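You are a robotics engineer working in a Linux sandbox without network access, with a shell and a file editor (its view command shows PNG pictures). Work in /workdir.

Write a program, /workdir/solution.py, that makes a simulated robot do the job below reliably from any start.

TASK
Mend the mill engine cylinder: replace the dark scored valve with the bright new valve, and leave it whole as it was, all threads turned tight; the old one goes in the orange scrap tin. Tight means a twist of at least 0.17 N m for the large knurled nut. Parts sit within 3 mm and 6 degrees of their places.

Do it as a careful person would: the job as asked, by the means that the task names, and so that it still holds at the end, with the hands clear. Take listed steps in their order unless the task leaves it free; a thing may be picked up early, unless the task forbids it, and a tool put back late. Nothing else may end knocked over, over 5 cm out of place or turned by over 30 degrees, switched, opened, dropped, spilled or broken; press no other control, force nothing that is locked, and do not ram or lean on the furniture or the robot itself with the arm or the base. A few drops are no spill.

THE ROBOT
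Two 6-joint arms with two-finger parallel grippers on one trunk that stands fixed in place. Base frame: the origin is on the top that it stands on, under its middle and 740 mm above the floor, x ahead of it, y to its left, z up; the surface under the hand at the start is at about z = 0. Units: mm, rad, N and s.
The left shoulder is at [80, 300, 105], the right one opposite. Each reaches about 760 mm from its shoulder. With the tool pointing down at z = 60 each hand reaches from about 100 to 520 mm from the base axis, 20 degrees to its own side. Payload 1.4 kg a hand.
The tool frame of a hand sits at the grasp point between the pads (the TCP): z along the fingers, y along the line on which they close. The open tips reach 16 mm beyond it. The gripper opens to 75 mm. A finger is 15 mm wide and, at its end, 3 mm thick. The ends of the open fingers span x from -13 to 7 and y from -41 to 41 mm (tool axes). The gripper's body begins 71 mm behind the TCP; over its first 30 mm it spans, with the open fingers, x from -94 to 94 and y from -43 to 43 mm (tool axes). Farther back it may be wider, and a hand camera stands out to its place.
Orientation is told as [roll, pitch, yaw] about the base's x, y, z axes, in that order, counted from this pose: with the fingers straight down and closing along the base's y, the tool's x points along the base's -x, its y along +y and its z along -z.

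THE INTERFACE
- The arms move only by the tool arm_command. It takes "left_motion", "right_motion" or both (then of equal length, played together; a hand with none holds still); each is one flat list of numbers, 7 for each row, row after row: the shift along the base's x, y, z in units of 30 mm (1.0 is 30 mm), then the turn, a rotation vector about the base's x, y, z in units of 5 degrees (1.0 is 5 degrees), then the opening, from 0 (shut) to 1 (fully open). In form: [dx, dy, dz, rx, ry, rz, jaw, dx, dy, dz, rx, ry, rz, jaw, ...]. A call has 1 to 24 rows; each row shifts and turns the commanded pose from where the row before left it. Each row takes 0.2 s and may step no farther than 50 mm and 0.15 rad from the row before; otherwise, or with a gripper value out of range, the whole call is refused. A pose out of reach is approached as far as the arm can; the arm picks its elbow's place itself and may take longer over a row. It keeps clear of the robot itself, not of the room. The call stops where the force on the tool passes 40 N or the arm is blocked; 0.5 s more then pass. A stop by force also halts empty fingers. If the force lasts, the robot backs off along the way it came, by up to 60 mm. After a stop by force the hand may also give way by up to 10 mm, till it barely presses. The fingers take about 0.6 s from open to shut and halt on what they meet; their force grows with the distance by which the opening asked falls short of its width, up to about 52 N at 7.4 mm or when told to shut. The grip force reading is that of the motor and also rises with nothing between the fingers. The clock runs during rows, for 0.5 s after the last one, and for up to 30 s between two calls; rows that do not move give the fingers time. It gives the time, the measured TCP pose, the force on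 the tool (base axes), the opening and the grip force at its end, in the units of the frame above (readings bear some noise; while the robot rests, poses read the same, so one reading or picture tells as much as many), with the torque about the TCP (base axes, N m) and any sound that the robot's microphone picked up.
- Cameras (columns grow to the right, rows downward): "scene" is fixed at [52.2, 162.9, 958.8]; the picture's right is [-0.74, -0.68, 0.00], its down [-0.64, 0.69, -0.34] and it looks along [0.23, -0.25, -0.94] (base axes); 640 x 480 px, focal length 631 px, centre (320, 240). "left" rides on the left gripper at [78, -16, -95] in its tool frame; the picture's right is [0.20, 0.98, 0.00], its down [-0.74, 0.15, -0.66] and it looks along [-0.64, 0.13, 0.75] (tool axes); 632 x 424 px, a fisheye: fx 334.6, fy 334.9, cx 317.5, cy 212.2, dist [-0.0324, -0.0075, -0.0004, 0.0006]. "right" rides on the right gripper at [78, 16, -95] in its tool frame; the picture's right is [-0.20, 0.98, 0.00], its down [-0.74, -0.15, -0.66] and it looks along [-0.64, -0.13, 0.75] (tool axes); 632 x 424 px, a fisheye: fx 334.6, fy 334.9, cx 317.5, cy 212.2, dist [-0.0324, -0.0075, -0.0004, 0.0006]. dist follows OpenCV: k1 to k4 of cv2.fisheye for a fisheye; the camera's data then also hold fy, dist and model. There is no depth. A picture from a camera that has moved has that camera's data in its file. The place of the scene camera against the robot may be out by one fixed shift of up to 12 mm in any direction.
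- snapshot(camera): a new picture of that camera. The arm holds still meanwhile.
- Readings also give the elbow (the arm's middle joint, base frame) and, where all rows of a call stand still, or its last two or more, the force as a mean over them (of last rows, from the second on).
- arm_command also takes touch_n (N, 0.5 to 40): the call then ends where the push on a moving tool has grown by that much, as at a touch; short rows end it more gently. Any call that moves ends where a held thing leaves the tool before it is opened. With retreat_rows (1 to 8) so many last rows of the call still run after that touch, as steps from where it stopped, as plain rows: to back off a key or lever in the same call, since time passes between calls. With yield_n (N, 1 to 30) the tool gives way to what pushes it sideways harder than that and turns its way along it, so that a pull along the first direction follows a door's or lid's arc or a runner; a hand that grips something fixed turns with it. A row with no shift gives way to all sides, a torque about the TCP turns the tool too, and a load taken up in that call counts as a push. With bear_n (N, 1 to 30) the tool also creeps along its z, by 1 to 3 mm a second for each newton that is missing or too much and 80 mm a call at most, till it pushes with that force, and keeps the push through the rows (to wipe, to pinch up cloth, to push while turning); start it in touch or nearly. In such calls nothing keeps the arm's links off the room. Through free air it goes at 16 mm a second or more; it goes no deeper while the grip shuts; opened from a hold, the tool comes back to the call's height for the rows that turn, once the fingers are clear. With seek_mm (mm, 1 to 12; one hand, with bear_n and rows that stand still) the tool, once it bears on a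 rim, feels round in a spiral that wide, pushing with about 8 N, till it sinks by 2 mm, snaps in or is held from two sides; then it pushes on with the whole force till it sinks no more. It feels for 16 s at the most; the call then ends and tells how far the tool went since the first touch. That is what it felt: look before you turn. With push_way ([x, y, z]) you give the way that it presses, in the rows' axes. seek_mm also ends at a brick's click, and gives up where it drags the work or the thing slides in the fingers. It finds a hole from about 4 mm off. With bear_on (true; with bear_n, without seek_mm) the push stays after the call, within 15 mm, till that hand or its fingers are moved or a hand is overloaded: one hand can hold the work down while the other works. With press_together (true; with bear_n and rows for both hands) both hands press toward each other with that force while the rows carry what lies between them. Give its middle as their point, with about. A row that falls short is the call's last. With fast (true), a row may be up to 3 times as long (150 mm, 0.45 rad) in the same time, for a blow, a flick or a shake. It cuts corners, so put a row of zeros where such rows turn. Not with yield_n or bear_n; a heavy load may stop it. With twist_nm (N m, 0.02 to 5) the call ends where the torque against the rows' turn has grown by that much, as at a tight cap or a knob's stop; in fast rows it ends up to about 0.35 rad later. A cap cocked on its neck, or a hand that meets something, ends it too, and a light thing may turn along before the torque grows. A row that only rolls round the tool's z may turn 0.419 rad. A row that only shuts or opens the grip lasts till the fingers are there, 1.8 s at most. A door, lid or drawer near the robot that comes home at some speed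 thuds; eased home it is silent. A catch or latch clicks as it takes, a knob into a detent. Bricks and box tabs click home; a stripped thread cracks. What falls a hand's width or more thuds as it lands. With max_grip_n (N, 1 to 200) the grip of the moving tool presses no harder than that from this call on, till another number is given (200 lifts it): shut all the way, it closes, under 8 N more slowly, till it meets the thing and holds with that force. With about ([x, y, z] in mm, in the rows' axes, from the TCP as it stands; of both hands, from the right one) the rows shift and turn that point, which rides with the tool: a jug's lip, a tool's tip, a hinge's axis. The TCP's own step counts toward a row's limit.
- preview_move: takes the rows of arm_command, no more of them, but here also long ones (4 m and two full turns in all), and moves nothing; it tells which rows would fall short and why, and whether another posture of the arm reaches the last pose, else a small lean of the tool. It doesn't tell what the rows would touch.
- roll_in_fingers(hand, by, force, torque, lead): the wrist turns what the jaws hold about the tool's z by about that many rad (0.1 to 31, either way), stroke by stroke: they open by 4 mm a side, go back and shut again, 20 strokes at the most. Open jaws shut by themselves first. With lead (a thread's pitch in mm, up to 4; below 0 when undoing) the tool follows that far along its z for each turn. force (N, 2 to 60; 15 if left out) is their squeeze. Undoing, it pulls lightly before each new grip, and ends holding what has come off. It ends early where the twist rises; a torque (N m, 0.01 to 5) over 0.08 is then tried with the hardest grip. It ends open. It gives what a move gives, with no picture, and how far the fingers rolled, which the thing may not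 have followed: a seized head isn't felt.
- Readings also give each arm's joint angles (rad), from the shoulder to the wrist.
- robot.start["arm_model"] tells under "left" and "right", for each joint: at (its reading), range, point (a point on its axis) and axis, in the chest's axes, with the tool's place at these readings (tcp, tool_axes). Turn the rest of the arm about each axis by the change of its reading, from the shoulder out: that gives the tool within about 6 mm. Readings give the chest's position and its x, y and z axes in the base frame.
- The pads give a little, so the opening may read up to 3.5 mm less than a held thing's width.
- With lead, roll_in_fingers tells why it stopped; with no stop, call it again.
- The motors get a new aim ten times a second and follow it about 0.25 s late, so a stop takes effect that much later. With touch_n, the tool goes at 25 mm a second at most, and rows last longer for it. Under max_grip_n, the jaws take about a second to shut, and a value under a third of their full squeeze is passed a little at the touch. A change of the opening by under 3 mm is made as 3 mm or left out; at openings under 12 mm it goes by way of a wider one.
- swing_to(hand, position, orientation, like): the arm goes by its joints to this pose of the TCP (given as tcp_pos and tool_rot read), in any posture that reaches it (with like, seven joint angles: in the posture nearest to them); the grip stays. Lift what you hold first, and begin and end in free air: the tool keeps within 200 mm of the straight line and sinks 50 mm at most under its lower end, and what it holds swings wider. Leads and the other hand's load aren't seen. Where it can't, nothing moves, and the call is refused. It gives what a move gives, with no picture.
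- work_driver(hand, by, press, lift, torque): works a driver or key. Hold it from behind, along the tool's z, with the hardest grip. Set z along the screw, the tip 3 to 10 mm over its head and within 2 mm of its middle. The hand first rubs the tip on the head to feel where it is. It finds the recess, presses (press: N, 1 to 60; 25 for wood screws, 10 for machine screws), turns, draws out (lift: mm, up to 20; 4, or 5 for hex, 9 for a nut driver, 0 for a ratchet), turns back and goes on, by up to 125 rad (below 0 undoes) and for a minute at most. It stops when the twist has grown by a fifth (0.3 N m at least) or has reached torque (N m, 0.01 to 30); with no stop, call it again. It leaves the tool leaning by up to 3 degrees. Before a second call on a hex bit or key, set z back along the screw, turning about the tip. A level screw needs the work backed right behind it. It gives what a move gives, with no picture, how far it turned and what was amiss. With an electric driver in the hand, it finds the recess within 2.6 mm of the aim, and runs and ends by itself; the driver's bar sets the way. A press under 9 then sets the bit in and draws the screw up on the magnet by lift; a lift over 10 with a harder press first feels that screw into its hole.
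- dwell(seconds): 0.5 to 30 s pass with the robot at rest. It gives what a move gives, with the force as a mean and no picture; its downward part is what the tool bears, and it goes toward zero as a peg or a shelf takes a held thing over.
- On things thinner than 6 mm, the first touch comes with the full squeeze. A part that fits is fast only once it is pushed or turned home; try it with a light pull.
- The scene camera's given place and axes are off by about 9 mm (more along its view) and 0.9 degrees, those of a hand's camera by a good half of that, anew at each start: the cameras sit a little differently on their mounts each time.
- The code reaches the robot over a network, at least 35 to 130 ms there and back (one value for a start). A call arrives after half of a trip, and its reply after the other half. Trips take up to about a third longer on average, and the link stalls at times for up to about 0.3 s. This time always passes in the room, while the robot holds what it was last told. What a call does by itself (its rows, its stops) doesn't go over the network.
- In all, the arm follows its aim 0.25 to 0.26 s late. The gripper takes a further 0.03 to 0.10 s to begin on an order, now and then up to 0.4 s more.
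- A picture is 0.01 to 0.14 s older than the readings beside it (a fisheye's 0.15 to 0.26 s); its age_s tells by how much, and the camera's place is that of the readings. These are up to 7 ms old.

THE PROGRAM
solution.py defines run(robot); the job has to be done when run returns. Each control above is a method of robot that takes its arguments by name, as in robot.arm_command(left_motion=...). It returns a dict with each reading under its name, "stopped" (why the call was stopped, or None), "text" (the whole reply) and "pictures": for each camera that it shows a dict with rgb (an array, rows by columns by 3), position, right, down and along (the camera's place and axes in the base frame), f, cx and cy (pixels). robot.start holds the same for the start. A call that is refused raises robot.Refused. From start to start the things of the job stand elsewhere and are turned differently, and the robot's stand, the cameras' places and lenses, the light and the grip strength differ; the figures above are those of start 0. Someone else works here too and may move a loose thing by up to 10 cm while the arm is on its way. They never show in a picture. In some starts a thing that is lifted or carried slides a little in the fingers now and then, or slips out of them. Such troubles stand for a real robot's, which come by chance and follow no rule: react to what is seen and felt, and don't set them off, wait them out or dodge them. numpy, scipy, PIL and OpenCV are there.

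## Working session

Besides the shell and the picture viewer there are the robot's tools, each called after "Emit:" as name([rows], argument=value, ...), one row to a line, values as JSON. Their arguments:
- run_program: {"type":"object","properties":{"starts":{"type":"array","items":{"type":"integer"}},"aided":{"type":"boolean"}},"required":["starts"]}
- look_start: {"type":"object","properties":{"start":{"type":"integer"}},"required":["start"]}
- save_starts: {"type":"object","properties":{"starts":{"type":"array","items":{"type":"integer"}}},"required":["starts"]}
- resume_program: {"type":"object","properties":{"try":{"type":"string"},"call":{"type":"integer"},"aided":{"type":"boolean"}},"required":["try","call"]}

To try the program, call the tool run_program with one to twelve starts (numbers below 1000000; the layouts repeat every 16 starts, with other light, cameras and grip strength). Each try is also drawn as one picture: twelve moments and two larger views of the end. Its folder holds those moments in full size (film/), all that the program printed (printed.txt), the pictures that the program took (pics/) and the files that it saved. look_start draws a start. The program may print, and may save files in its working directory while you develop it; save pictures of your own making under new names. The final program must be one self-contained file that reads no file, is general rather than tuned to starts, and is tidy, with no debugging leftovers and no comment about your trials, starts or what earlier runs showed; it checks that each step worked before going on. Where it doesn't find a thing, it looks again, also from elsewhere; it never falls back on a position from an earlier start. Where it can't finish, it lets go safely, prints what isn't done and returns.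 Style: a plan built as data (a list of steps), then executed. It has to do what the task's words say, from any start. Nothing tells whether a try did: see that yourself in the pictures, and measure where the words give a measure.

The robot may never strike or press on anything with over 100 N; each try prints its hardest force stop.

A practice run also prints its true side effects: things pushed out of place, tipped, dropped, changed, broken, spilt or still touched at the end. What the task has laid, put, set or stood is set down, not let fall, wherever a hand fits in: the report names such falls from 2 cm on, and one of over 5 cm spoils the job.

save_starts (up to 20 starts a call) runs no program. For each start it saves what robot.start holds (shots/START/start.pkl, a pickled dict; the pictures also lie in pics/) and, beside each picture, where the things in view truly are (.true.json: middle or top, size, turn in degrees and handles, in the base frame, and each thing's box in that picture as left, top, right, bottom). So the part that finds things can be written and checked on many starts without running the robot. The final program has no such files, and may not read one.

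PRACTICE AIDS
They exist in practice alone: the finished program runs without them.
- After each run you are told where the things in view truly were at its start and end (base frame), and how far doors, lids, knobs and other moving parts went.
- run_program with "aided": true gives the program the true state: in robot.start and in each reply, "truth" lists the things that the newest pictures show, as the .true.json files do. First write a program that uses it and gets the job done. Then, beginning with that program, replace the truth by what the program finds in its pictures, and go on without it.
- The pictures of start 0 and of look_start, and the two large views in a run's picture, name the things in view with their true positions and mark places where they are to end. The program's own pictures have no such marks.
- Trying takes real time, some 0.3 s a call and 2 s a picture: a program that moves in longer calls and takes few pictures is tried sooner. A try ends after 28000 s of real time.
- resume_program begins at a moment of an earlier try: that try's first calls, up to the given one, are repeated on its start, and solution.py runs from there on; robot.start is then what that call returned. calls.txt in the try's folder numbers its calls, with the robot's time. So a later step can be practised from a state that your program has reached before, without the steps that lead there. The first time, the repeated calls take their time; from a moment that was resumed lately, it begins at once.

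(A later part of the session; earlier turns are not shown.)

```bash
cd /workdir; ls dev dev/src runs; wc -l dev/src/* dev/dbg.py; cat dev/mk.sh
```

```text
dev:
base0.py
c1.py
c2.py
c3.py
c4.py
c5.py
c6.py
dbg.py
dv.py
e1.py
e2.py
e3.py
e4.py
e5.py
e6.py
e7.py
e8.py
ecommon.py
fingba.py
fingfit.py
geo1.py
geo2.py
kin.py
lg.sh
lv.py
mk.sh
mont.py
old
src
state.py
t1.py
t2.py
t3.py

dev/src:
10_geom.py
20_shape.py
30_view.py
40_calib.py
50_arm.py
60_things.py
65_pose.py
70_bench.py
80_moves.py
90_job.py

runs:
003_start0
004_start1
005_start1
005_start10
005_start15
006_start2
007_start2
008_start1
008_start2
009_start2
010_start13
010_start5
010_start7
010_start9
011_start0
011_start1
011_start11
011_start15
011_start2
   71 dev/src/10_geom.py
  116 dev/src/20_shape.py
  151 dev/src/30_view.py
   27 dev/src/40_calib.py
  190 dev/src/50_arm.py
   97 dev/src/60_things.py
   44 dev/src/65_pose.py
  106 dev/src/70_bench.py
  112 dev/src/80_moves.py
  106 dev/src/90_job.py
   35 dev/dbg.py
 1055 total
#!/bin/bash
cd /workdir/dev; cat src/*.py dbg.py "$@" > ../solution.py
```

```bash
cd /workdir/dev/src; cat 10_geom* 20_shape* 30_view* 40_calib*
```

```text
import collections
import functools
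import itertools

import cv2
import numpy as np
from scipy.spatial import ConvexHull
from scipy.spatial.transform import Rotation

# ---------------------------------------------------------------- geometry

DOWN = np.diag([-1.0, 1.0, -1.0])
UP = np.array([0.0, 0.0, 1.0])
DEG = np.pi / 180


def turn(vector):
    return cv2.Rodrigues(np.asarray(vector, float))[0]


def turn_vector(matrix):
    return Rotation.from_matrix(matrix[:3, :3]).as_rotvec()


def pose(position=(0, 0, 0), axes=None):
    out = np.eye(4)
    out[:3, 3] = position
    if axes is not None:
        out[:3, :3] = axes
    return out


def flat(x, y, z, yaw=0.0):
    return pose((x, y, z), turn((0, 0, yaw)))


def inverse(frame):
    return pose(-frame[:3, :3].T @ frame[:3, 3], frame[:3, :3].T)


def place(frame, points):
    return np.asarray(points, float) @ frame[:3, :3].T + frame[:3, 3]


def shifted(frame, by):
    return pose(frame[:3, 3] + by, frame[:3, :3])


def nudged(frame, step):
    """The frame shifted by step[:3] and turned about its own origin by step[3:], in outer axes."""
    return pose(frame[:3, 3] + step[:3], turn(step[3:]) @ frame[:3, :3])


def step_between(start, end):
    return np.r_[end[:3, 3] - start[:3, 3], turn_vector(end[:3, :3] @ start[:3, :3].T)]


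def yaw_of(frame):
    return np.arctan2(frame[1, 0], frame[0, 0])


def wrapped(angle, period=2 * np.pi):
    return (angle + period / 2) % period - period / 2


def unit(vector):
    return vector / (np.linalg.norm(vector, axis=-1, keepdims=True) + 1e-12)


def length(vector):
    return float(np.linalg.norm(vector))


# ---------------------------------------------------------------- shapes


class Shape:
    """Edges that a camera can see, and convex solids that hide what is behind them."""

    def __init__(self, spacing=3.0):
        self.spacing = spacing
        self.points, self.tangents = np.zeros((0, 3)), np.zeros((0, 3))
        self.solids, self.rounds = [], []

    def _add(self, points, tangents):
        self.points = np.vstack([self.points, points])
        self.tangents = np.vstack([self.tangents, np.broadcast_to(tangents, points.shape)])
        return self

    def line(self, a, b):
        a, b = np.array(a, float), np.array(b, float)
        count = max(1, round(length(b - a) / self.spacing))
        return self._add(a + np.outer((np.arange(count) + 0.5) / count, b - a), unit(b - a))

    def outline(self, corners):
        for a, b in zip(corners, np.roll(corners, -1, axis=0)):
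            self.line(a, b)
        return self

    def oblong(self, half_x, half_y, z):
        return self.outline([(half_x * i, half_y * j, z) for i, j in ((1, 1), (-1, 1), (-1, -1), (1, -1))])

    @staticmethod
    def _ring(axis, count):
        u, v = np.eye(3)[(axis + 1) % 3], np.eye(3)[(axis + 2) % 3]
        angle = (np.arange(count) + 0.5) * 2 * np.pi / count
        return np.outer(np.cos(angle), u) + np.outer(np.sin(angle), v)

    def circle(self, centre, radius, axis=2):
        ring = self._ring(axis, max(12, round(2 * np.pi * radius / self.spacing)))
        return self._add(centre + radius * ring, np.cross(np.eye(3)[axis], ring))

    def solid(self, corners):
        planes = ConvexHull(corners).equations
        self.solids.append(np.unique(planes.round(5), axis=0))
        return self

    def box(self, low, high, foot=True):
        corners = np.array(list(itertools.product(*zip(low, high))), float)
        for a, b in itertools.combinations(corners, 2):
            if np.count_nonzero(a != b) == 1 and (foot or max(a[2], b[2]) > low[2]):
                self.line(a, b)
        return self.solid(corners)

    def rod(self, start, radius, extent, axis=2, ends=(0, 1)):
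        start, along = np.array(start, float), np.eye(3)[axis] * extent
        for end in ends:
            self.circle(start + end * along, radius, axis)
        self.rounds.append((start, along, radius))
        ring = start + radius * self._ring(axis, 16)
        return self.solid(np.vstack([ring, ring + along]))

    def join(self, other, frame=np.eye(4)):
        axes = frame[:3, :3]
        self._add(place(frame, other.points), other.tangents @ axes.T)
        for planes in other.solids:
            normals = planes[:, :3] @ axes.T
            self.solids.append(np.c_[normals, planes[:, 3] - normals @ frame[:3, 3]])
        self.rounds += [(place(frame, start), axes @ along, radius) for start, along, radius in other.rounds]
        return self

    def hides(self, eye, points, skin=-0.3):
        """Which points lie behind one of the solids, these grown by skin."""
        hidden = np.zeros(len(points), bool)
        for planes in self.solids:
            at_eye = planes[:, :3] @ eye + planes[:, 3] - skin
            rate = (points - eye) @ planes[:, :3].T
            rate[np.abs(rate) < 1e-9] = 1e-9
            crossing = -at_eye / rate
            enter = np.where(rate < 0, crossing, 0).max(axis=1)
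            leave = np.where(rate > 0, crossing, 1).min(axis=1)
            hidden |= np.maximum(enter, 0) < np.minimum(leave, 1)
        return hidden

    def edges(self, eye):
        """The edge points seen from eye, with their directions."""
        points, tangents = [self.points], [self.tangents]
        for start, along, radius in self.rounds:
            axis = unit(along)
            to_eye = eye - start - axis * (axis @ (eye - start))
            if length(to_eye) > 1.2 * radius:
                near, count = radius / length(to_eye), max(1, round(length(along) / self.spacing))
                for side in (-1, 1):
                    rim = near * unit(to_eye) + side * np.sqrt(1 - near ** 2) * np.cross(axis, unit(to_eye))
                    points.append(start + radius * rim + np.outer((np.arange(count) + 0.5) / count, along))
                    tangents.append(np.tile(axis, (count, 1)))
        points, tangents = np.vstack(points), np.vstack(tangents)
        seen = ~self.hides(eye, points) & (np.abs((unit(points - eye) * tangents).sum(axis=1)) < 0.97)
        return points[seen], tangents[seen]


FINGER_TIP = 15.5
FINGER = np.array([[6.1, 3.07, 14.26], [5.8, 0.5, 15.5], [-6.6, -0.46, 14.5], [6.15, 7.49, -11.0],
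                   [6.05, 24.0, -50.5], [-75.15, 3.98, -61.0]])
FINGER_EDGES = ((0, 3, 8, 0.1, 0.9), (3, 4, 14, 0.07, 0.9), (5, 2, 18, 0.3, 0.95), (2, 1, 3, 0.2, 0.7),
                (1, 0, 1, 0.5, 0.5))


def gripper_shape(gap):
    shape = Shape()
    tip = [(6.2, 0, 16), (6.2, 3, 16), (-6.6, 0, 16), (-6.6, 3, 16)]
    knee = [(6.2, 0.8, -11), (6.2, 7.5, -11), (-30, 0.8, -11), (-30, 7.5, -11)]
    root = [(6.2, 2.5, -62), (6.2, 24, -50), (6.2, 24, -62), (-76, 3, -62), (-76, 24, -62)]
    for side in (-1, 1):
        for corners in (tip + knee, knee + root):
            shape.solid((np.array(corners) + (0, gap / 2, 0)) * (1, side, 1))
    return shape.solid(list(itertools.product((-94, 7), (-62, 62), (-100, -61))))


# ---------------------------------------------------------------- pictures


class View:
    """One picture and the place of the camera that took it."""

    def __init__(self, picture):
        self.rgb = np.asarray(picture["rgb"], np.uint8)
        self.height, self.width = self.rgb.shape[:2]
        self.focal = np.array([picture["f"], picture.get("fy", picture["f"])])
        self.centre = np.array([picture["cx"], picture["cy"]]) - 0.5
        self.dist = np.array(picture["dist"]) if picture.get("model") == "fisheye" else None
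        axes = Rotation.from_matrix(np.column_stack([picture[k] for k in ("right", "down", "along")]))
        self.frame = pose(picture["position"], axes.as_matrix())
        self.tone = cv2.GaussianBlur(np.log(self.rgb.astype(np.float32) + 25), (0, 0), 0.7)
        self.grey = self.tone.mean(axis=2)
        self.red, self.yellow = self.tone[..., 0] - self.tone[..., 1], self.tone[..., 1] - self.tone[..., 2]
        self.ink = 1.8 * self.tone - 0.8 * self.grey[..., None]
        self.covers = []

    def _bent(self, angle):
        return angle * np.polyval(np.r_[self.dist[::-1], 1], angle ** 2)

    def pixels(self, points):
        """Where points, given in the camera's own frame, lie in the picture."""
        if self.dist is None:
            return points[..., :2] / np.maximum(points[..., 2:], 1) * self.focal + self.centre
        radius = np.linalg.norm(points[..., :2], axis=-1, keepdims=True) + 1e-9
        angle = np.minimum(np.arctan2(radius, points[..., 2:]), 1.5)
        return points[..., :2] * self._bent(angle) / radius * self.focal + self.centre

    def project(self, points):
        return self.pixels(place(inverse(self.frame), points))

    def rays(self, pixels):
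        plane = (np.asarray(pixels, float) - self.centre) / self.focal
        depth = np.ones_like(plane[..., :1])
        if self.dist is not None:
            radius = np.linalg.norm(plane, axis=-1, keepdims=True) + 1e-9
            angle = radius.copy()
            for _ in range(6):
                angle += radius - self._bent(angle)
            plane, depth = plane * np.sin(angle) / radius, np.cos(angle)
        return unit(np.concatenate([plane, depth], axis=-1)) @ self.frame[:3, :3].T

    def on_level(self, pixels, z):
        """Where the rays through these pixels meet the height z."""
        rays = self.rays(pixels)
        return self.frame[:3, 3] + rays * ((z - self.frame[2, 3]) / np.minimum(rays[..., 2:], -0.02))

    def inside(self, pixels, border=4):
        inside = np.all((pixels >= border) & (pixels <= np.array([self.width, self.height]) - 1 - border), axis=-1)
        if self.dist is not None:
            inside &= np.linalg.norm(pixels - self.centre, axis=-1) < 328 - border
        return inside

    def clear(self, points, covers=()):
        """Which points, given in the camera's frame, are in the picture with nothing in front."""
        clear = self.inside(self.pixels(points))
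        for shape, frame, skin in [*self.covers, *covers]:
            back = inverse(frame)
            clear &= ~shape.hides(back[:3, 3], place(back, points), skin)
        return clear

    def edges(self, shape, frame, covers=()):
        """The visible edge points of a shape at frame (in the camera's frame), in the shape's own."""
        points, tangents = shape.edges(inverse(frame)[:3, 3])
        clear = self.clear(place(frame, points), covers)
        return points[clear], tangents[clear]

    def across(self, frame, points, tangents):
        """The pixels of edge points, and the directions across their edges."""
        pixels = self.pixels(place(frame, points))
        along = unit(self.pixels(place(frame, points + 0.05 * tangents)) - pixels)
        return pixels, along[:, ::-1] * (1, -1)

    @staticmethod
    def sample(image, pixels):
        pixels = pixels.astype(np.float32)
        return cv2.remap(image, pixels[..., 0], pixels[..., 1], cv2.INTER_LINEAR, borderMode=cv2.BORDER_REPLICATE)

    def steps(self, pixels, normals, reach, brighter=False):
        """Offsets and strengths of the strongest colour steps on a short line through each pixel."""
        offsets = np.arange(-reach - 1.5, reach + 1.6, 0.5)
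        line = pixels[:, None] + normals[:, None] * offsets[:, None]
        beside = normals[:, None, ::-1] * (1.2, -1.2)
        colour = sum(self.sample(self.ink, line + k * beside) for k in (-1, 0, 1)) / 3
        change = colour[:, 4:] - colour[:, :-4]
        rise = change.mean(axis=2) if brighter else np.sqrt((change ** 2).mean(axis=2))
        before, here, after = rise[:, :-2], rise[:, 1:-1], rise[:, 2:]
        peaks = np.where((here >= before) & (here > after), here, 0)
        where = offsets[3:-3] + 0.25 * np.clip((before - after) / (before - 2 * here + after - 1e-9), -1, 1)
        best = np.argsort(-peaks, axis=1)[:, :2 + int(reach) // 4]
        return np.take_along_axis(where, best, 1), np.take_along_axis(peaks, best, 1)


Fit = collections.namedtuple("Fit", "values information agree count")


def best_change(slopes, offsets, trust, at, reach, tries):
    """The change of the parameters that lays most edge points on a colour step, sought from several starts."""
    size = len(at)
    changes = np.random.default_rng(0).normal(size=(tries, size))
    travel = np.sqrt(((changes @ slopes.T) ** 2).mean(axis=1))
    changes *= (np.minimum(1.5, 0.6 * reach / (travel + 1e-9)) * np.sqrt(np.linspace(0, 1, tries)))[:, None]
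    for width in np.geomspace(max(reach / 3, 1.0), 0.7, 8 if tries > 1 else 4):
        misses = offsets - (changes @ slopes.T)[..., None]
        weights = trust / (1 + (misses / width) ** 2) ** 2
        nearest = weights.argmax(axis=2)[..., None]
        miss = np.take_along_axis(misses, nearest, 2)[..., 0]
        weight = np.take_along_axis(weights, nearest, 2)[..., 0] / width ** 2
        information = (slopes.T * weight[:, None]) @ slopes
        pull = (weight * miss) @ slopes - (at + changes)
        changes += np.linalg.solve(information + np.eye(size), pull[..., None])[..., 0]
    support = (trust * np.exp(-((offsets - (changes @ slopes.T)[..., None]) / 1.2) ** 2)).max(axis=2).sum(axis=1)
    best = np.argmax(support - 0.5 * ((at + changes) ** 2).sum(axis=1))
    return changes[best], information[best], support[best] / len(slopes)


def fit_edges(sights, frames_of, spread, reach=None, start=None, brighter=False):
    """Changes some values till the edges of a shape lie on colour steps.

    Each sight is a view and a function that gives the shape's visible edges. frames_of(values) gives the shape's
    frame as each of these cameras has it, and spread is how uncertain the values are beforehand.
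    """
    spread = np.asarray(spread, float)
    values = np.zeros(len(spread)) if start is None else np.array(start, float)
    while True:
        probes = [frames_of(values + 1e-3 * step) for step in np.diag(spread)]
        lines, slopes = [], []
        for k, ((view, edges), frame) in enumerate(zip(sights, frames_of(values))):
            points, tangents = edges(frame)
            if len(points) >= 4:
                pixels, normals = view.across(frame, points, tangents)
                moved = view.pixels(np.array([place(probe[k], points) for probe in probes]))
                slopes.append(((moved - pixels) * normals).sum(axis=2).T / 1e-3)
                lines.append((view, pixels, normals))
        if not lines:
            return Fit(values, np.zeros((len(spread),) * 2), 0.0, 0)
        slopes = np.vstack(slopes)
        reach = reach or int(np.clip(2.5 * np.sqrt((slopes ** 2).sum(axis=1).mean()), 5, 36))
        offsets, strengths = np.concatenate([view.steps(*line, reach, brighter) for view, *line in lines], axis=1)
        trust = np.clip((strengths - 0.03) / 0.17, 0, 1)
        change, information, agree = best_change(slopes, offsets, trust, values / spread, reach,
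                                                 1 if reach < 4 else 4 * reach)
        values = values + change * spread
        if reach <= 2:
            return Fit(values, information / np.outer(spread, spread), float(agree), len(trust))
        reach = max(2, round(reach / 2.3))


def calibrate_mount(shots, mount):
    """The camera's true frame in the tool's, from the fingers' outlines in shots of (view, gap)."""
    def outline(gap):
        points, tangents = [], []
        for side in (-1, 1):
            corners = (FINGER + (0, gap / 2, 0)) * (1, side, 1)
            for a, b, count, first, last in FINGER_EDGES:
                points.append(corners[a] + np.outer(np.linspace(first, last, count), corners[b] - corners[a]))
                tangents.append(np.tile(side * unit(corners[b] - corners[a]), (count, 1)))
        return np.vstack(points), np.vstack(tangents)

    shifts = np.array(list(itertools.product(np.arange(-15, 15.1, 1.5), repeat=3)))
    scores = np.zeros(len(shifts))
    for view, gap in shots:
        points, tangents = outline(gap)
        normals = view.across(inverse(mount), points, tangents)[1]
        pixels = view.pixels(place(inverse(mount), points - shifts[:, None]))
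        grey = cv2.GaussianBlur(view.grey, (0, 0), 1.5)
        rise = view.sample(grey, pixels + 2.5 * normals) - view.sample(grey, pixels - 2.5 * normals)
        scores += np.clip(rise, -0.3, 0.3).mean(axis=1)
    sights = [(view, lambda _, edges=outline(gap): edges) for view, gap in shots]
    fits = [fit_edges(sights, lambda values: [inverse(nudged(mount, values))] * len(shots), [4] * 3 + [0.3 * DEG] * 3,
                      8, np.r_[shift, 0, 0, 0], brighter=True) for shift in shifts[np.argsort(-scores)[:4]]]
    best = max(fits, key=lambda fit: fit.agree)
    return nudged(mount, best.values), best.agree
```

```bash
cd /workdir/dev/src; cat 50_arm* 60_things* 65_pose*
```

```text
# ---------------------------------------------------------------- arms


class Trouble(Exception):
    """A step did not work out."""


def hand_pose(position, yaw, pitch=0.0):
    """The fingers down at position and turned by yaw; pitch lifts the camera's side."""
    return pose(position, turn((0, 0, yaw)) @ turn((0, pitch, 0)) @ DOWN)


class Arm:
    """One arm. Its poses are in the cylinder's frame: the motors' readings, corrected by what pictures have shown."""

    JOINTS = [0, 1, 3, 4, 5, 6]
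    FRICTION = np.array([5, 10, 7, 7, 6, 8]) * 1e-3

    def __init__(self, robot, side):
        self.robot, self.side = robot, side
        model, chest = robot.start["arm_model"][side], np.array(robot.start["chest position"]).round()
        self.home = np.array(model["at"])[self.JOINTS]
        self.limits = np.array(model["range"])[self.JOINTS]
        self.pivots = np.array(model["point"])[self.JOINTS] + chest
        self.axes = unit(np.array(model["axis"])[self.JOINTS])
        self.home_pose = pose(model["tcp"] + chest, Rotation.from_matrix(np.transpose(model["tool_axes"])).as_matrix())
        self.root, self.offsets, self.sag, self.jaw = np.eye(4), np.zeros(6), np.zeros(6), 1.0
        self.held, self.grip, self.calibrated = None, None, False
        self.take(robot.start, lost_aim=True)
        self.mount = inverse(self.forward(self.joints)) @ View(robot.start["pictures"][side]).frame

    def forward(self, joints, with_jacobian=False):
        """The tool's pose in the robot's own frame."""
        frame, pivots, axes = np.eye(4), [], []
        for pivot, axis, angle in zip(self.pivots, self.axes, joints - self.home):
            pivots.append(place(frame, pivot))
            axes.append(frame[:3, :3] @ axis)
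            link = turn(axis * angle)
            frame = frame @ pose(pivot - link @ pivot, link)
        frame = frame @ self.home_pose
        if not with_jacobian:
            return frame
        return frame, np.vstack([np.cross(axes, frame[:3, 3] - np.array(pivots)).T, np.transpose(axes)])

    def backward(self, goal, seed=None):
        """The joint angles for a pose in the robot's own frame, or None."""
        if seed is None:
            seed = self.home.copy()
            bearing = np.arctan2(*(goal[:2, 3] - self.pivots[0, :2])[::-1])
            seed[0] = bearing * np.sign(self.axes[0, 2])
            seed[5] = wrapped(np.arctan2(-goal[0, 1], goal[1, 1]) - bearing) * np.sign(self.axes[5, 2])
        joints, scale = np.array(seed, float), np.array([1, 1, 1, 200, 200, 200])
        for _ in range(20):
            frame, jacobian = self.forward(joints, True)
            miss, jacobian = step_between(frame, goal) * scale, jacobian * scale[:, None]
            if length(miss) < 0.005:
                return joints
            change = np.linalg.solve(jacobian.T @ jacobian + 4 * np.eye(6), jacobian.T @ miss)
            joints += change * min(1, 0.4 / np.abs(change).max())
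        return None

    def tool_at(self, joints):
        return self.root @ self.forward(joints + self.offsets)

    @property
    def tool(self):
        return self.tool_at(self.joints)

    @property
    def base(self):
        return place(self.root, self.pivots[0] * (1, 1, 0))

    def bearing(self, position):
        return np.arctan2(position[1] - self.base[1], position[0] - self.base[0])

    def solve(self, goal, seed=None):
        """The joint readings at a pose, and how near the nearest of them comes to its end (below 0: past it)."""
        joints = self.backward(inverse(self.root) @ goal, seed)
        if joints is None:
            return None, -1.0
        joints = joints - self.offsets
        return joints, float(np.minimum(joints - self.limits[:, 0], self.limits[:, 1] - joints).min())

    def reaches(self, goal, slack=0.03):
        return goal is not None and self.solve(goal)[1] > slack

    def leaning(self, goal, slack=0.04):
        """The pose itself or, where that is too high or too far, with the fingers leaning outward; else None."""
        bearing, lean = self.bearing(goal[:3, 3]), 0.0
        while lean < 42 * DEG:
            leant = nudged(goal, np.array([0, 0, 0, np.sin(bearing), -np.cos(bearing), 0]) * lean)
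            lack = slack - self.solve(leant)[1]
            if lack < 0:
                return leant
            lean += np.clip(0.7 * lack, 0.005, 0.15)
        return None

    def joints_for(self, goal, seed=None):
        joints, slack = (None, -1.0) if goal is None else self.solve(goal, seed)
        if slack < -0.08:
            raise Trouble(f"the {self.side} hand cannot reach its goal")
        return joints

    def take(self, reply, lost_aim=False):
        """Takes in the readings of a reply."""
        def reading(name):
            return np.array(reply[f"{self.side}_{name}"], float)
        read = pose(reading("tcp_pos"), Rotation.from_euler("xyz", reading("tool_rot")).as_matrix() @ DOWN)
        rounded = reading("joint angles")[self.JOINTS]
        joints = self.backward(read, rounded)
        self.joints = rounded if joints is None else joints
        self.gap, self.grip_force = float(reading("finger_gap")), float(reading("gripper_force"))
        self.force, self.torque = reading("ft_force"), reading("torque")
        if lost_aim:
            self.aim = self.joints + self.sag

    def play(self, path, **options):
        """Sends the aim along a list of joint angles. Tells whether the call ran to its end."""
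        largest = np.array([45, 0.14]) * (3 if options.get("fast") else 1)
        aims, rows = [self.aim], []
        for joints in path:
            start, joints = aims[-1], np.clip(joints, self.limits[:, 0] + 0.004, self.limits[:, 1] - 0.004)
            size = np.linalg.norm(step_between(self.forward(start), self.forward(joints)).reshape(2, 3), axis=1)
            count = int((size / largest).max()) + 1
            for k in range(1, count + 1):
                aims.append(start + (joints - start) * k / count)
                step = step_between(self.forward(aims[-2]), self.forward(aims[-1]))
                rows.append([*(step[:3] / 30), *(step[3:] / (5 * DEG)), self.jaw])
        for first in range(0, len(rows), 24):
            motion = np.ravel(rows[first:first + 24]).tolist()
            reply = self.robot.arm_command(**{f"{self.side}_motion": motion}, **options)
            self.aim = aims[min(first + 24, len(rows))]
            cut_short = bool(reply["stopped"]) or "out of reach" in reply["text"]
            self.take(reply, lost_aim=cut_short or "bear_n" in options)
            if self.held and self.gap < self.held.least_gap:
                part, self.held = self.held, None
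                part.frame, part.fitted = self.tool @ self.grip, False
                raise Trouble(f"the {part.name} slipped out of the fingers")
            if cut_short:
                return False
        return True

    def follow(self, path, **options):
        """Moves along a list of joint angles, leading each joint by its friction."""
        aims, before, lead = [], self.joints, self.aim - self.joints - self.sag
        for joints in path:
            change = joints - before
            lead = np.where(np.abs(change) > 1.5e-3, self.FRICTION * np.sign(change), lead)
            lead = np.clip(lead, -self.FRICTION, self.FRICTION)
            aims.append(joints + lead + self.sag)
            before = joints
        return self.play(aims, **options)

    def slide(self, goal, pace=12.0, **options):
        """A straight move, at pace mm a row."""
        start, path = self.tool, [self.joints]
        step = step_between(start, goal)
        count = int(max(1, np.ceil(length(step[:3]) / pace), np.ceil(length(step[3:]) / 0.1)))
        for k in range(1, count + 1):
            path.append(self.joints_for(nudged(start, step * k / count), path[-1]))
        return self.follow(path[1:], **options)

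    def settle(self, goal, within=0.7, tries=6):
        """Works the joints up to a pose close by, against their friction and the load."""
        wanted = self.joints_for(goal, self.joints)
        for _ in range(tries):
            miss = step_between(self.tool, goal)
            if length(miss[:3]) < within and length(miss[3:]) < within * DEG:
                break
            error = wanted - self.joints
            way = np.sign(error)
            aim = way * np.maximum(way * (self.aim + 0.8 * error), way * (wanted + self.sag) + 0.6 * self.FRICTION)
            aim = np.where(np.abs(error) > 1e-3, aim, self.aim)
            self.play([self.aim + np.clip(aim - self.aim, -0.03, 0.03)])
            lag = self.aim - self.joints
            self.sag = np.clip(self.sag, lag - 1.4 * self.FRICTION, lag + 1.4 * self.FRICTION)
        return length(step_between(self.tool, goal)[:3])

    def set_jaw(self, gap, **options):
        self.jaw = float(np.clip(gap / 75, 0, 1))
        self.play([self.aim], **options)

    def snap(self):
        """A picture of the hand's camera, taken at rest."""
        view = View(self.robot.snapshot(camera=self.side)["pictures"][self.side])
        view.frame = self.tool @ self.mount
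        view.covers = [(gripper_shape(self.gap), inverse(self.mount), 1.5)]
        return view


# ---------------------------------------------------------------- the things of the job
# Places are told in the cylinder's frame: its origin is on the table under the valve, x points to the piston rod.

BOARD_TOP, PORT_FACE, STUD_TOP, STUD_X = 12.0, 82.0, 123.0, 29.0
BOARD = ((-270, -70, 0), (270, 180, BOARD_TOP))
BASE_PLATE = ((-77.8, -51.8, BOARD_TOP), (77.8, 51.8, 26.3))


def is_mat(view):
    return (view.red < -0.07) & (view.yellow > 0.01)


def is_wood(view):
    return (np.abs(view.red - 0.15) < 0.09) & (np.abs(view.yellow - 0.25) < 0.11)


def is_blue(view):
    return view.red + view.yellow < -0.33


def is_brass(view):
    return (view.yellow > 0.37) & (view.red < 0.22 + 0.25 * view.yellow)


def is_bronze(view):
    return (view.yellow > 0.12) & (np.abs(view.red - 0.25) < 0.15) & (view.grey < 4.75)


def is_steel(view):
    return np.hypot(view.red - 0.01, view.yellow - 0.01) < 0.1


def is_orange(view):
    return (view.red > 0.42) & (view.yellow > 0.22)


def cylinder_shape():
    shape = Shape().box(*BASE_PLATE).join(Shape(6).box(*BOARD)).oblong(39, 25, PORT_FACE)
    shape.solid(list(itertools.product((-39, 39), (-25, 25), (26, PORT_FACE))))
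    shape.rod((46.8, 0, 55.6), 8.7, 9.5, 0, ends=(1,)).rod((56.3, 0, 55.6), 3, 20, 0, ends=())
    for side in (-1, 1):
        shape.rod((46.8 * side, 0, 55.6), 25.7, -6.1 * side, 0)
        shape.rod((STUD_X * side, 0, PORT_FACE), 2.7, STUD_TOP - PORT_FACE, ends=())
    return shape


def slab_shape(half_height, window=None):
    shape = Shape().box((-39, -25, -half_height), (39, 25, half_height))
    for z in (-half_height, half_height):
        for x in (-STUD_X, STUD_X):
            shape.join(Shape(2).circle(np.array((x, 0, z)), 3.6))
        if window:
            shape.oblong(*window, z)
    return shape


def nut_shape():
    shape = Shape(2).rod((0, 0, -6.5), 12.3, 13)
    return shape.circle(np.array((0, 0, 6.5)), 3.1).circle(np.array((0, 0, -6.5)), 3.1)


def valve_shape():
    shape = Shape(2).box((-12, -11, -8.5), (12, 11, 3.3))
    return shape.box((2.8, -10.3, 3.3), (7.9, 10.3, 8.5)).box((-7.9, -10.3, 3.3), (-2.8, 10.3, 8.5))


def tin_shape():
    shape = Shape(4).solid(list(itertools.product((-55, 55), (-40, 40), (-11, 11))))
    for side in (-1, 1):
        shape.line((-44, 40 * side, 11), (44, 40 * side, 11)).line((55 * side, -29, 11), (55 * side, 29, 11))
        shape.line((-44, 40 * side, -11), (44, 40 * side, -11)).line((55 * side, -29, -11), (55 * side, 29, -11))
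    return shape


class Part:
    """A loose thing. Its frame sits at its middle; seat is that frame when the part is in its place."""

    def __init__(self, name, shape, half, colour, seat=None, grip_height=12.5, fitted=True):
        self.name, self.shape, self.half, self.colour = name, shape, np.array(half, float), colour
        self.seat, self.grip_height = None if seat is None else pose(seat), grip_height
        self.fitted = fitted and seat is not None
        self.frame = self.seat if self.fitted else None
        self.least_gap = 2 * min(half) - 5
        self.radius = length(self.half[:2])


def make_parts():
    nuts = [Part(f"{end} nut", nut_shape(), (12.3, 12.3, 6.5), is_brass, (x, 0, 118.5), 12.0)
            for end, x in (("rear", -STUD_X), ("front", STUD_X))]
    others = [Part("plate", slab_shape(5), (39, 25, 5), is_steel, (0, 0, 107)),
              Part("chest", slab_shape(10, (17.8, 16.2)), (39, 25, 10), is_blue, (0, 0, 92), 9.5),
              Part("old valve", valve_shape(), (12, 11, 8.5), is_bronze, (0, 0, 90.5), 13.0),
              Part("new valve", valve_shape(), (12, 11, 8.5), is_brass, (0, 0, 90.5), 13.0, fitted=False),
              Part("tin", tin_shape(), (55, 40, 11), is_orange)]
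    return {part.name: part for part in nuts + others}


# ---------------------------------------------------------------- how a loose part lies


def edge_maps(view, centre, size, blur):
    """For eight directions, how much each pixel of a patch looks like an edge that runs that way."""
    patch = view.sample(view.ink, np.stack(np.meshgrid(*[np.arange(-size, size + 1)] * 2), axis=-1) + centre)
    right, down = cv2.Sobel(patch, -1, 1, 0) / 4, cv2.Sobel(patch, -1, 0, 1) / 4
    maps = []
    for angle in np.arange(8) * np.pi / 8:
        across, along = (np.sqrt(((right * np.cos(a) + down * np.sin(a)) ** 2).mean(axis=2))
                         for a in (angle, angle + np.pi / 2))
        strength = np.clip((across - 1.2 * along - 0.015) / 0.11, 0, 1).astype(np.float32)
        maps.append(cv2.GaussianBlur(cv2.dilate(strength, np.ones((3, 3))) if blur > 1 else strength, (0, 0), blur))
    return np.array(maps)


class Patch:
    """The part of a picture round a point, for trying out many poses of a shape."""

    def __init__(self, view, position, radius, slack, blur):
        self.view, self.back = view, inverse(view.frame)
        self.scale = view.focal[0] / length(place(self.back, position))
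        self.centre, self.slack = view.project(position).round(), int(slack * self.scale)
        self.size = int(1.5 * radius * self.scale) + self.slack + 8
        self.maps = edge_maps(view, self.centre, self.size, blur)
        self.windows = np.lib.stride_tricks.sliding_window_view(self.maps, (2 * self.slack + 1,) * 2, axis=(1, 2))

    def support(self, shape, frame):
        """How many millimetres of the shape's edges are borne out, less those that aren't, and at what shift."""
        seen = self.back @ frame
        points, tangents = self.view.edges(shape, seen)
        if len(points) < 4:
            return 0.0, np.zeros(3)
        pixels, normals = self.view.across(seen, points, tangents)
        weights = shape.spacing * np.linalg.norm(np.cross(unit(points - inverse(seen)[:3, 3]), tangents), axis=1)
        way = np.round(np.arctan2(normals[:, 1], normals[:, 0]) * 8 / np.pi).astype(int) % 8
        column, row = np.clip(np.round(pixels - self.centre) + self.size - self.slack, 0,
                              2 * (self.size - self.slack)).astype(int).T
        scores = np.tensordot(weights, self.windows[way, row, column], 1) - 0.3 * weights.sum()
        at = np.unravel_index(scores.argmax(), scores.shape)
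        rays = self.view.rays([self.centre, self.centre + np.array(at[::-1]) - self.slack])
        return float(scores[at]), (rays[1] - rays[0]) * length(seen[:3, 3])
```

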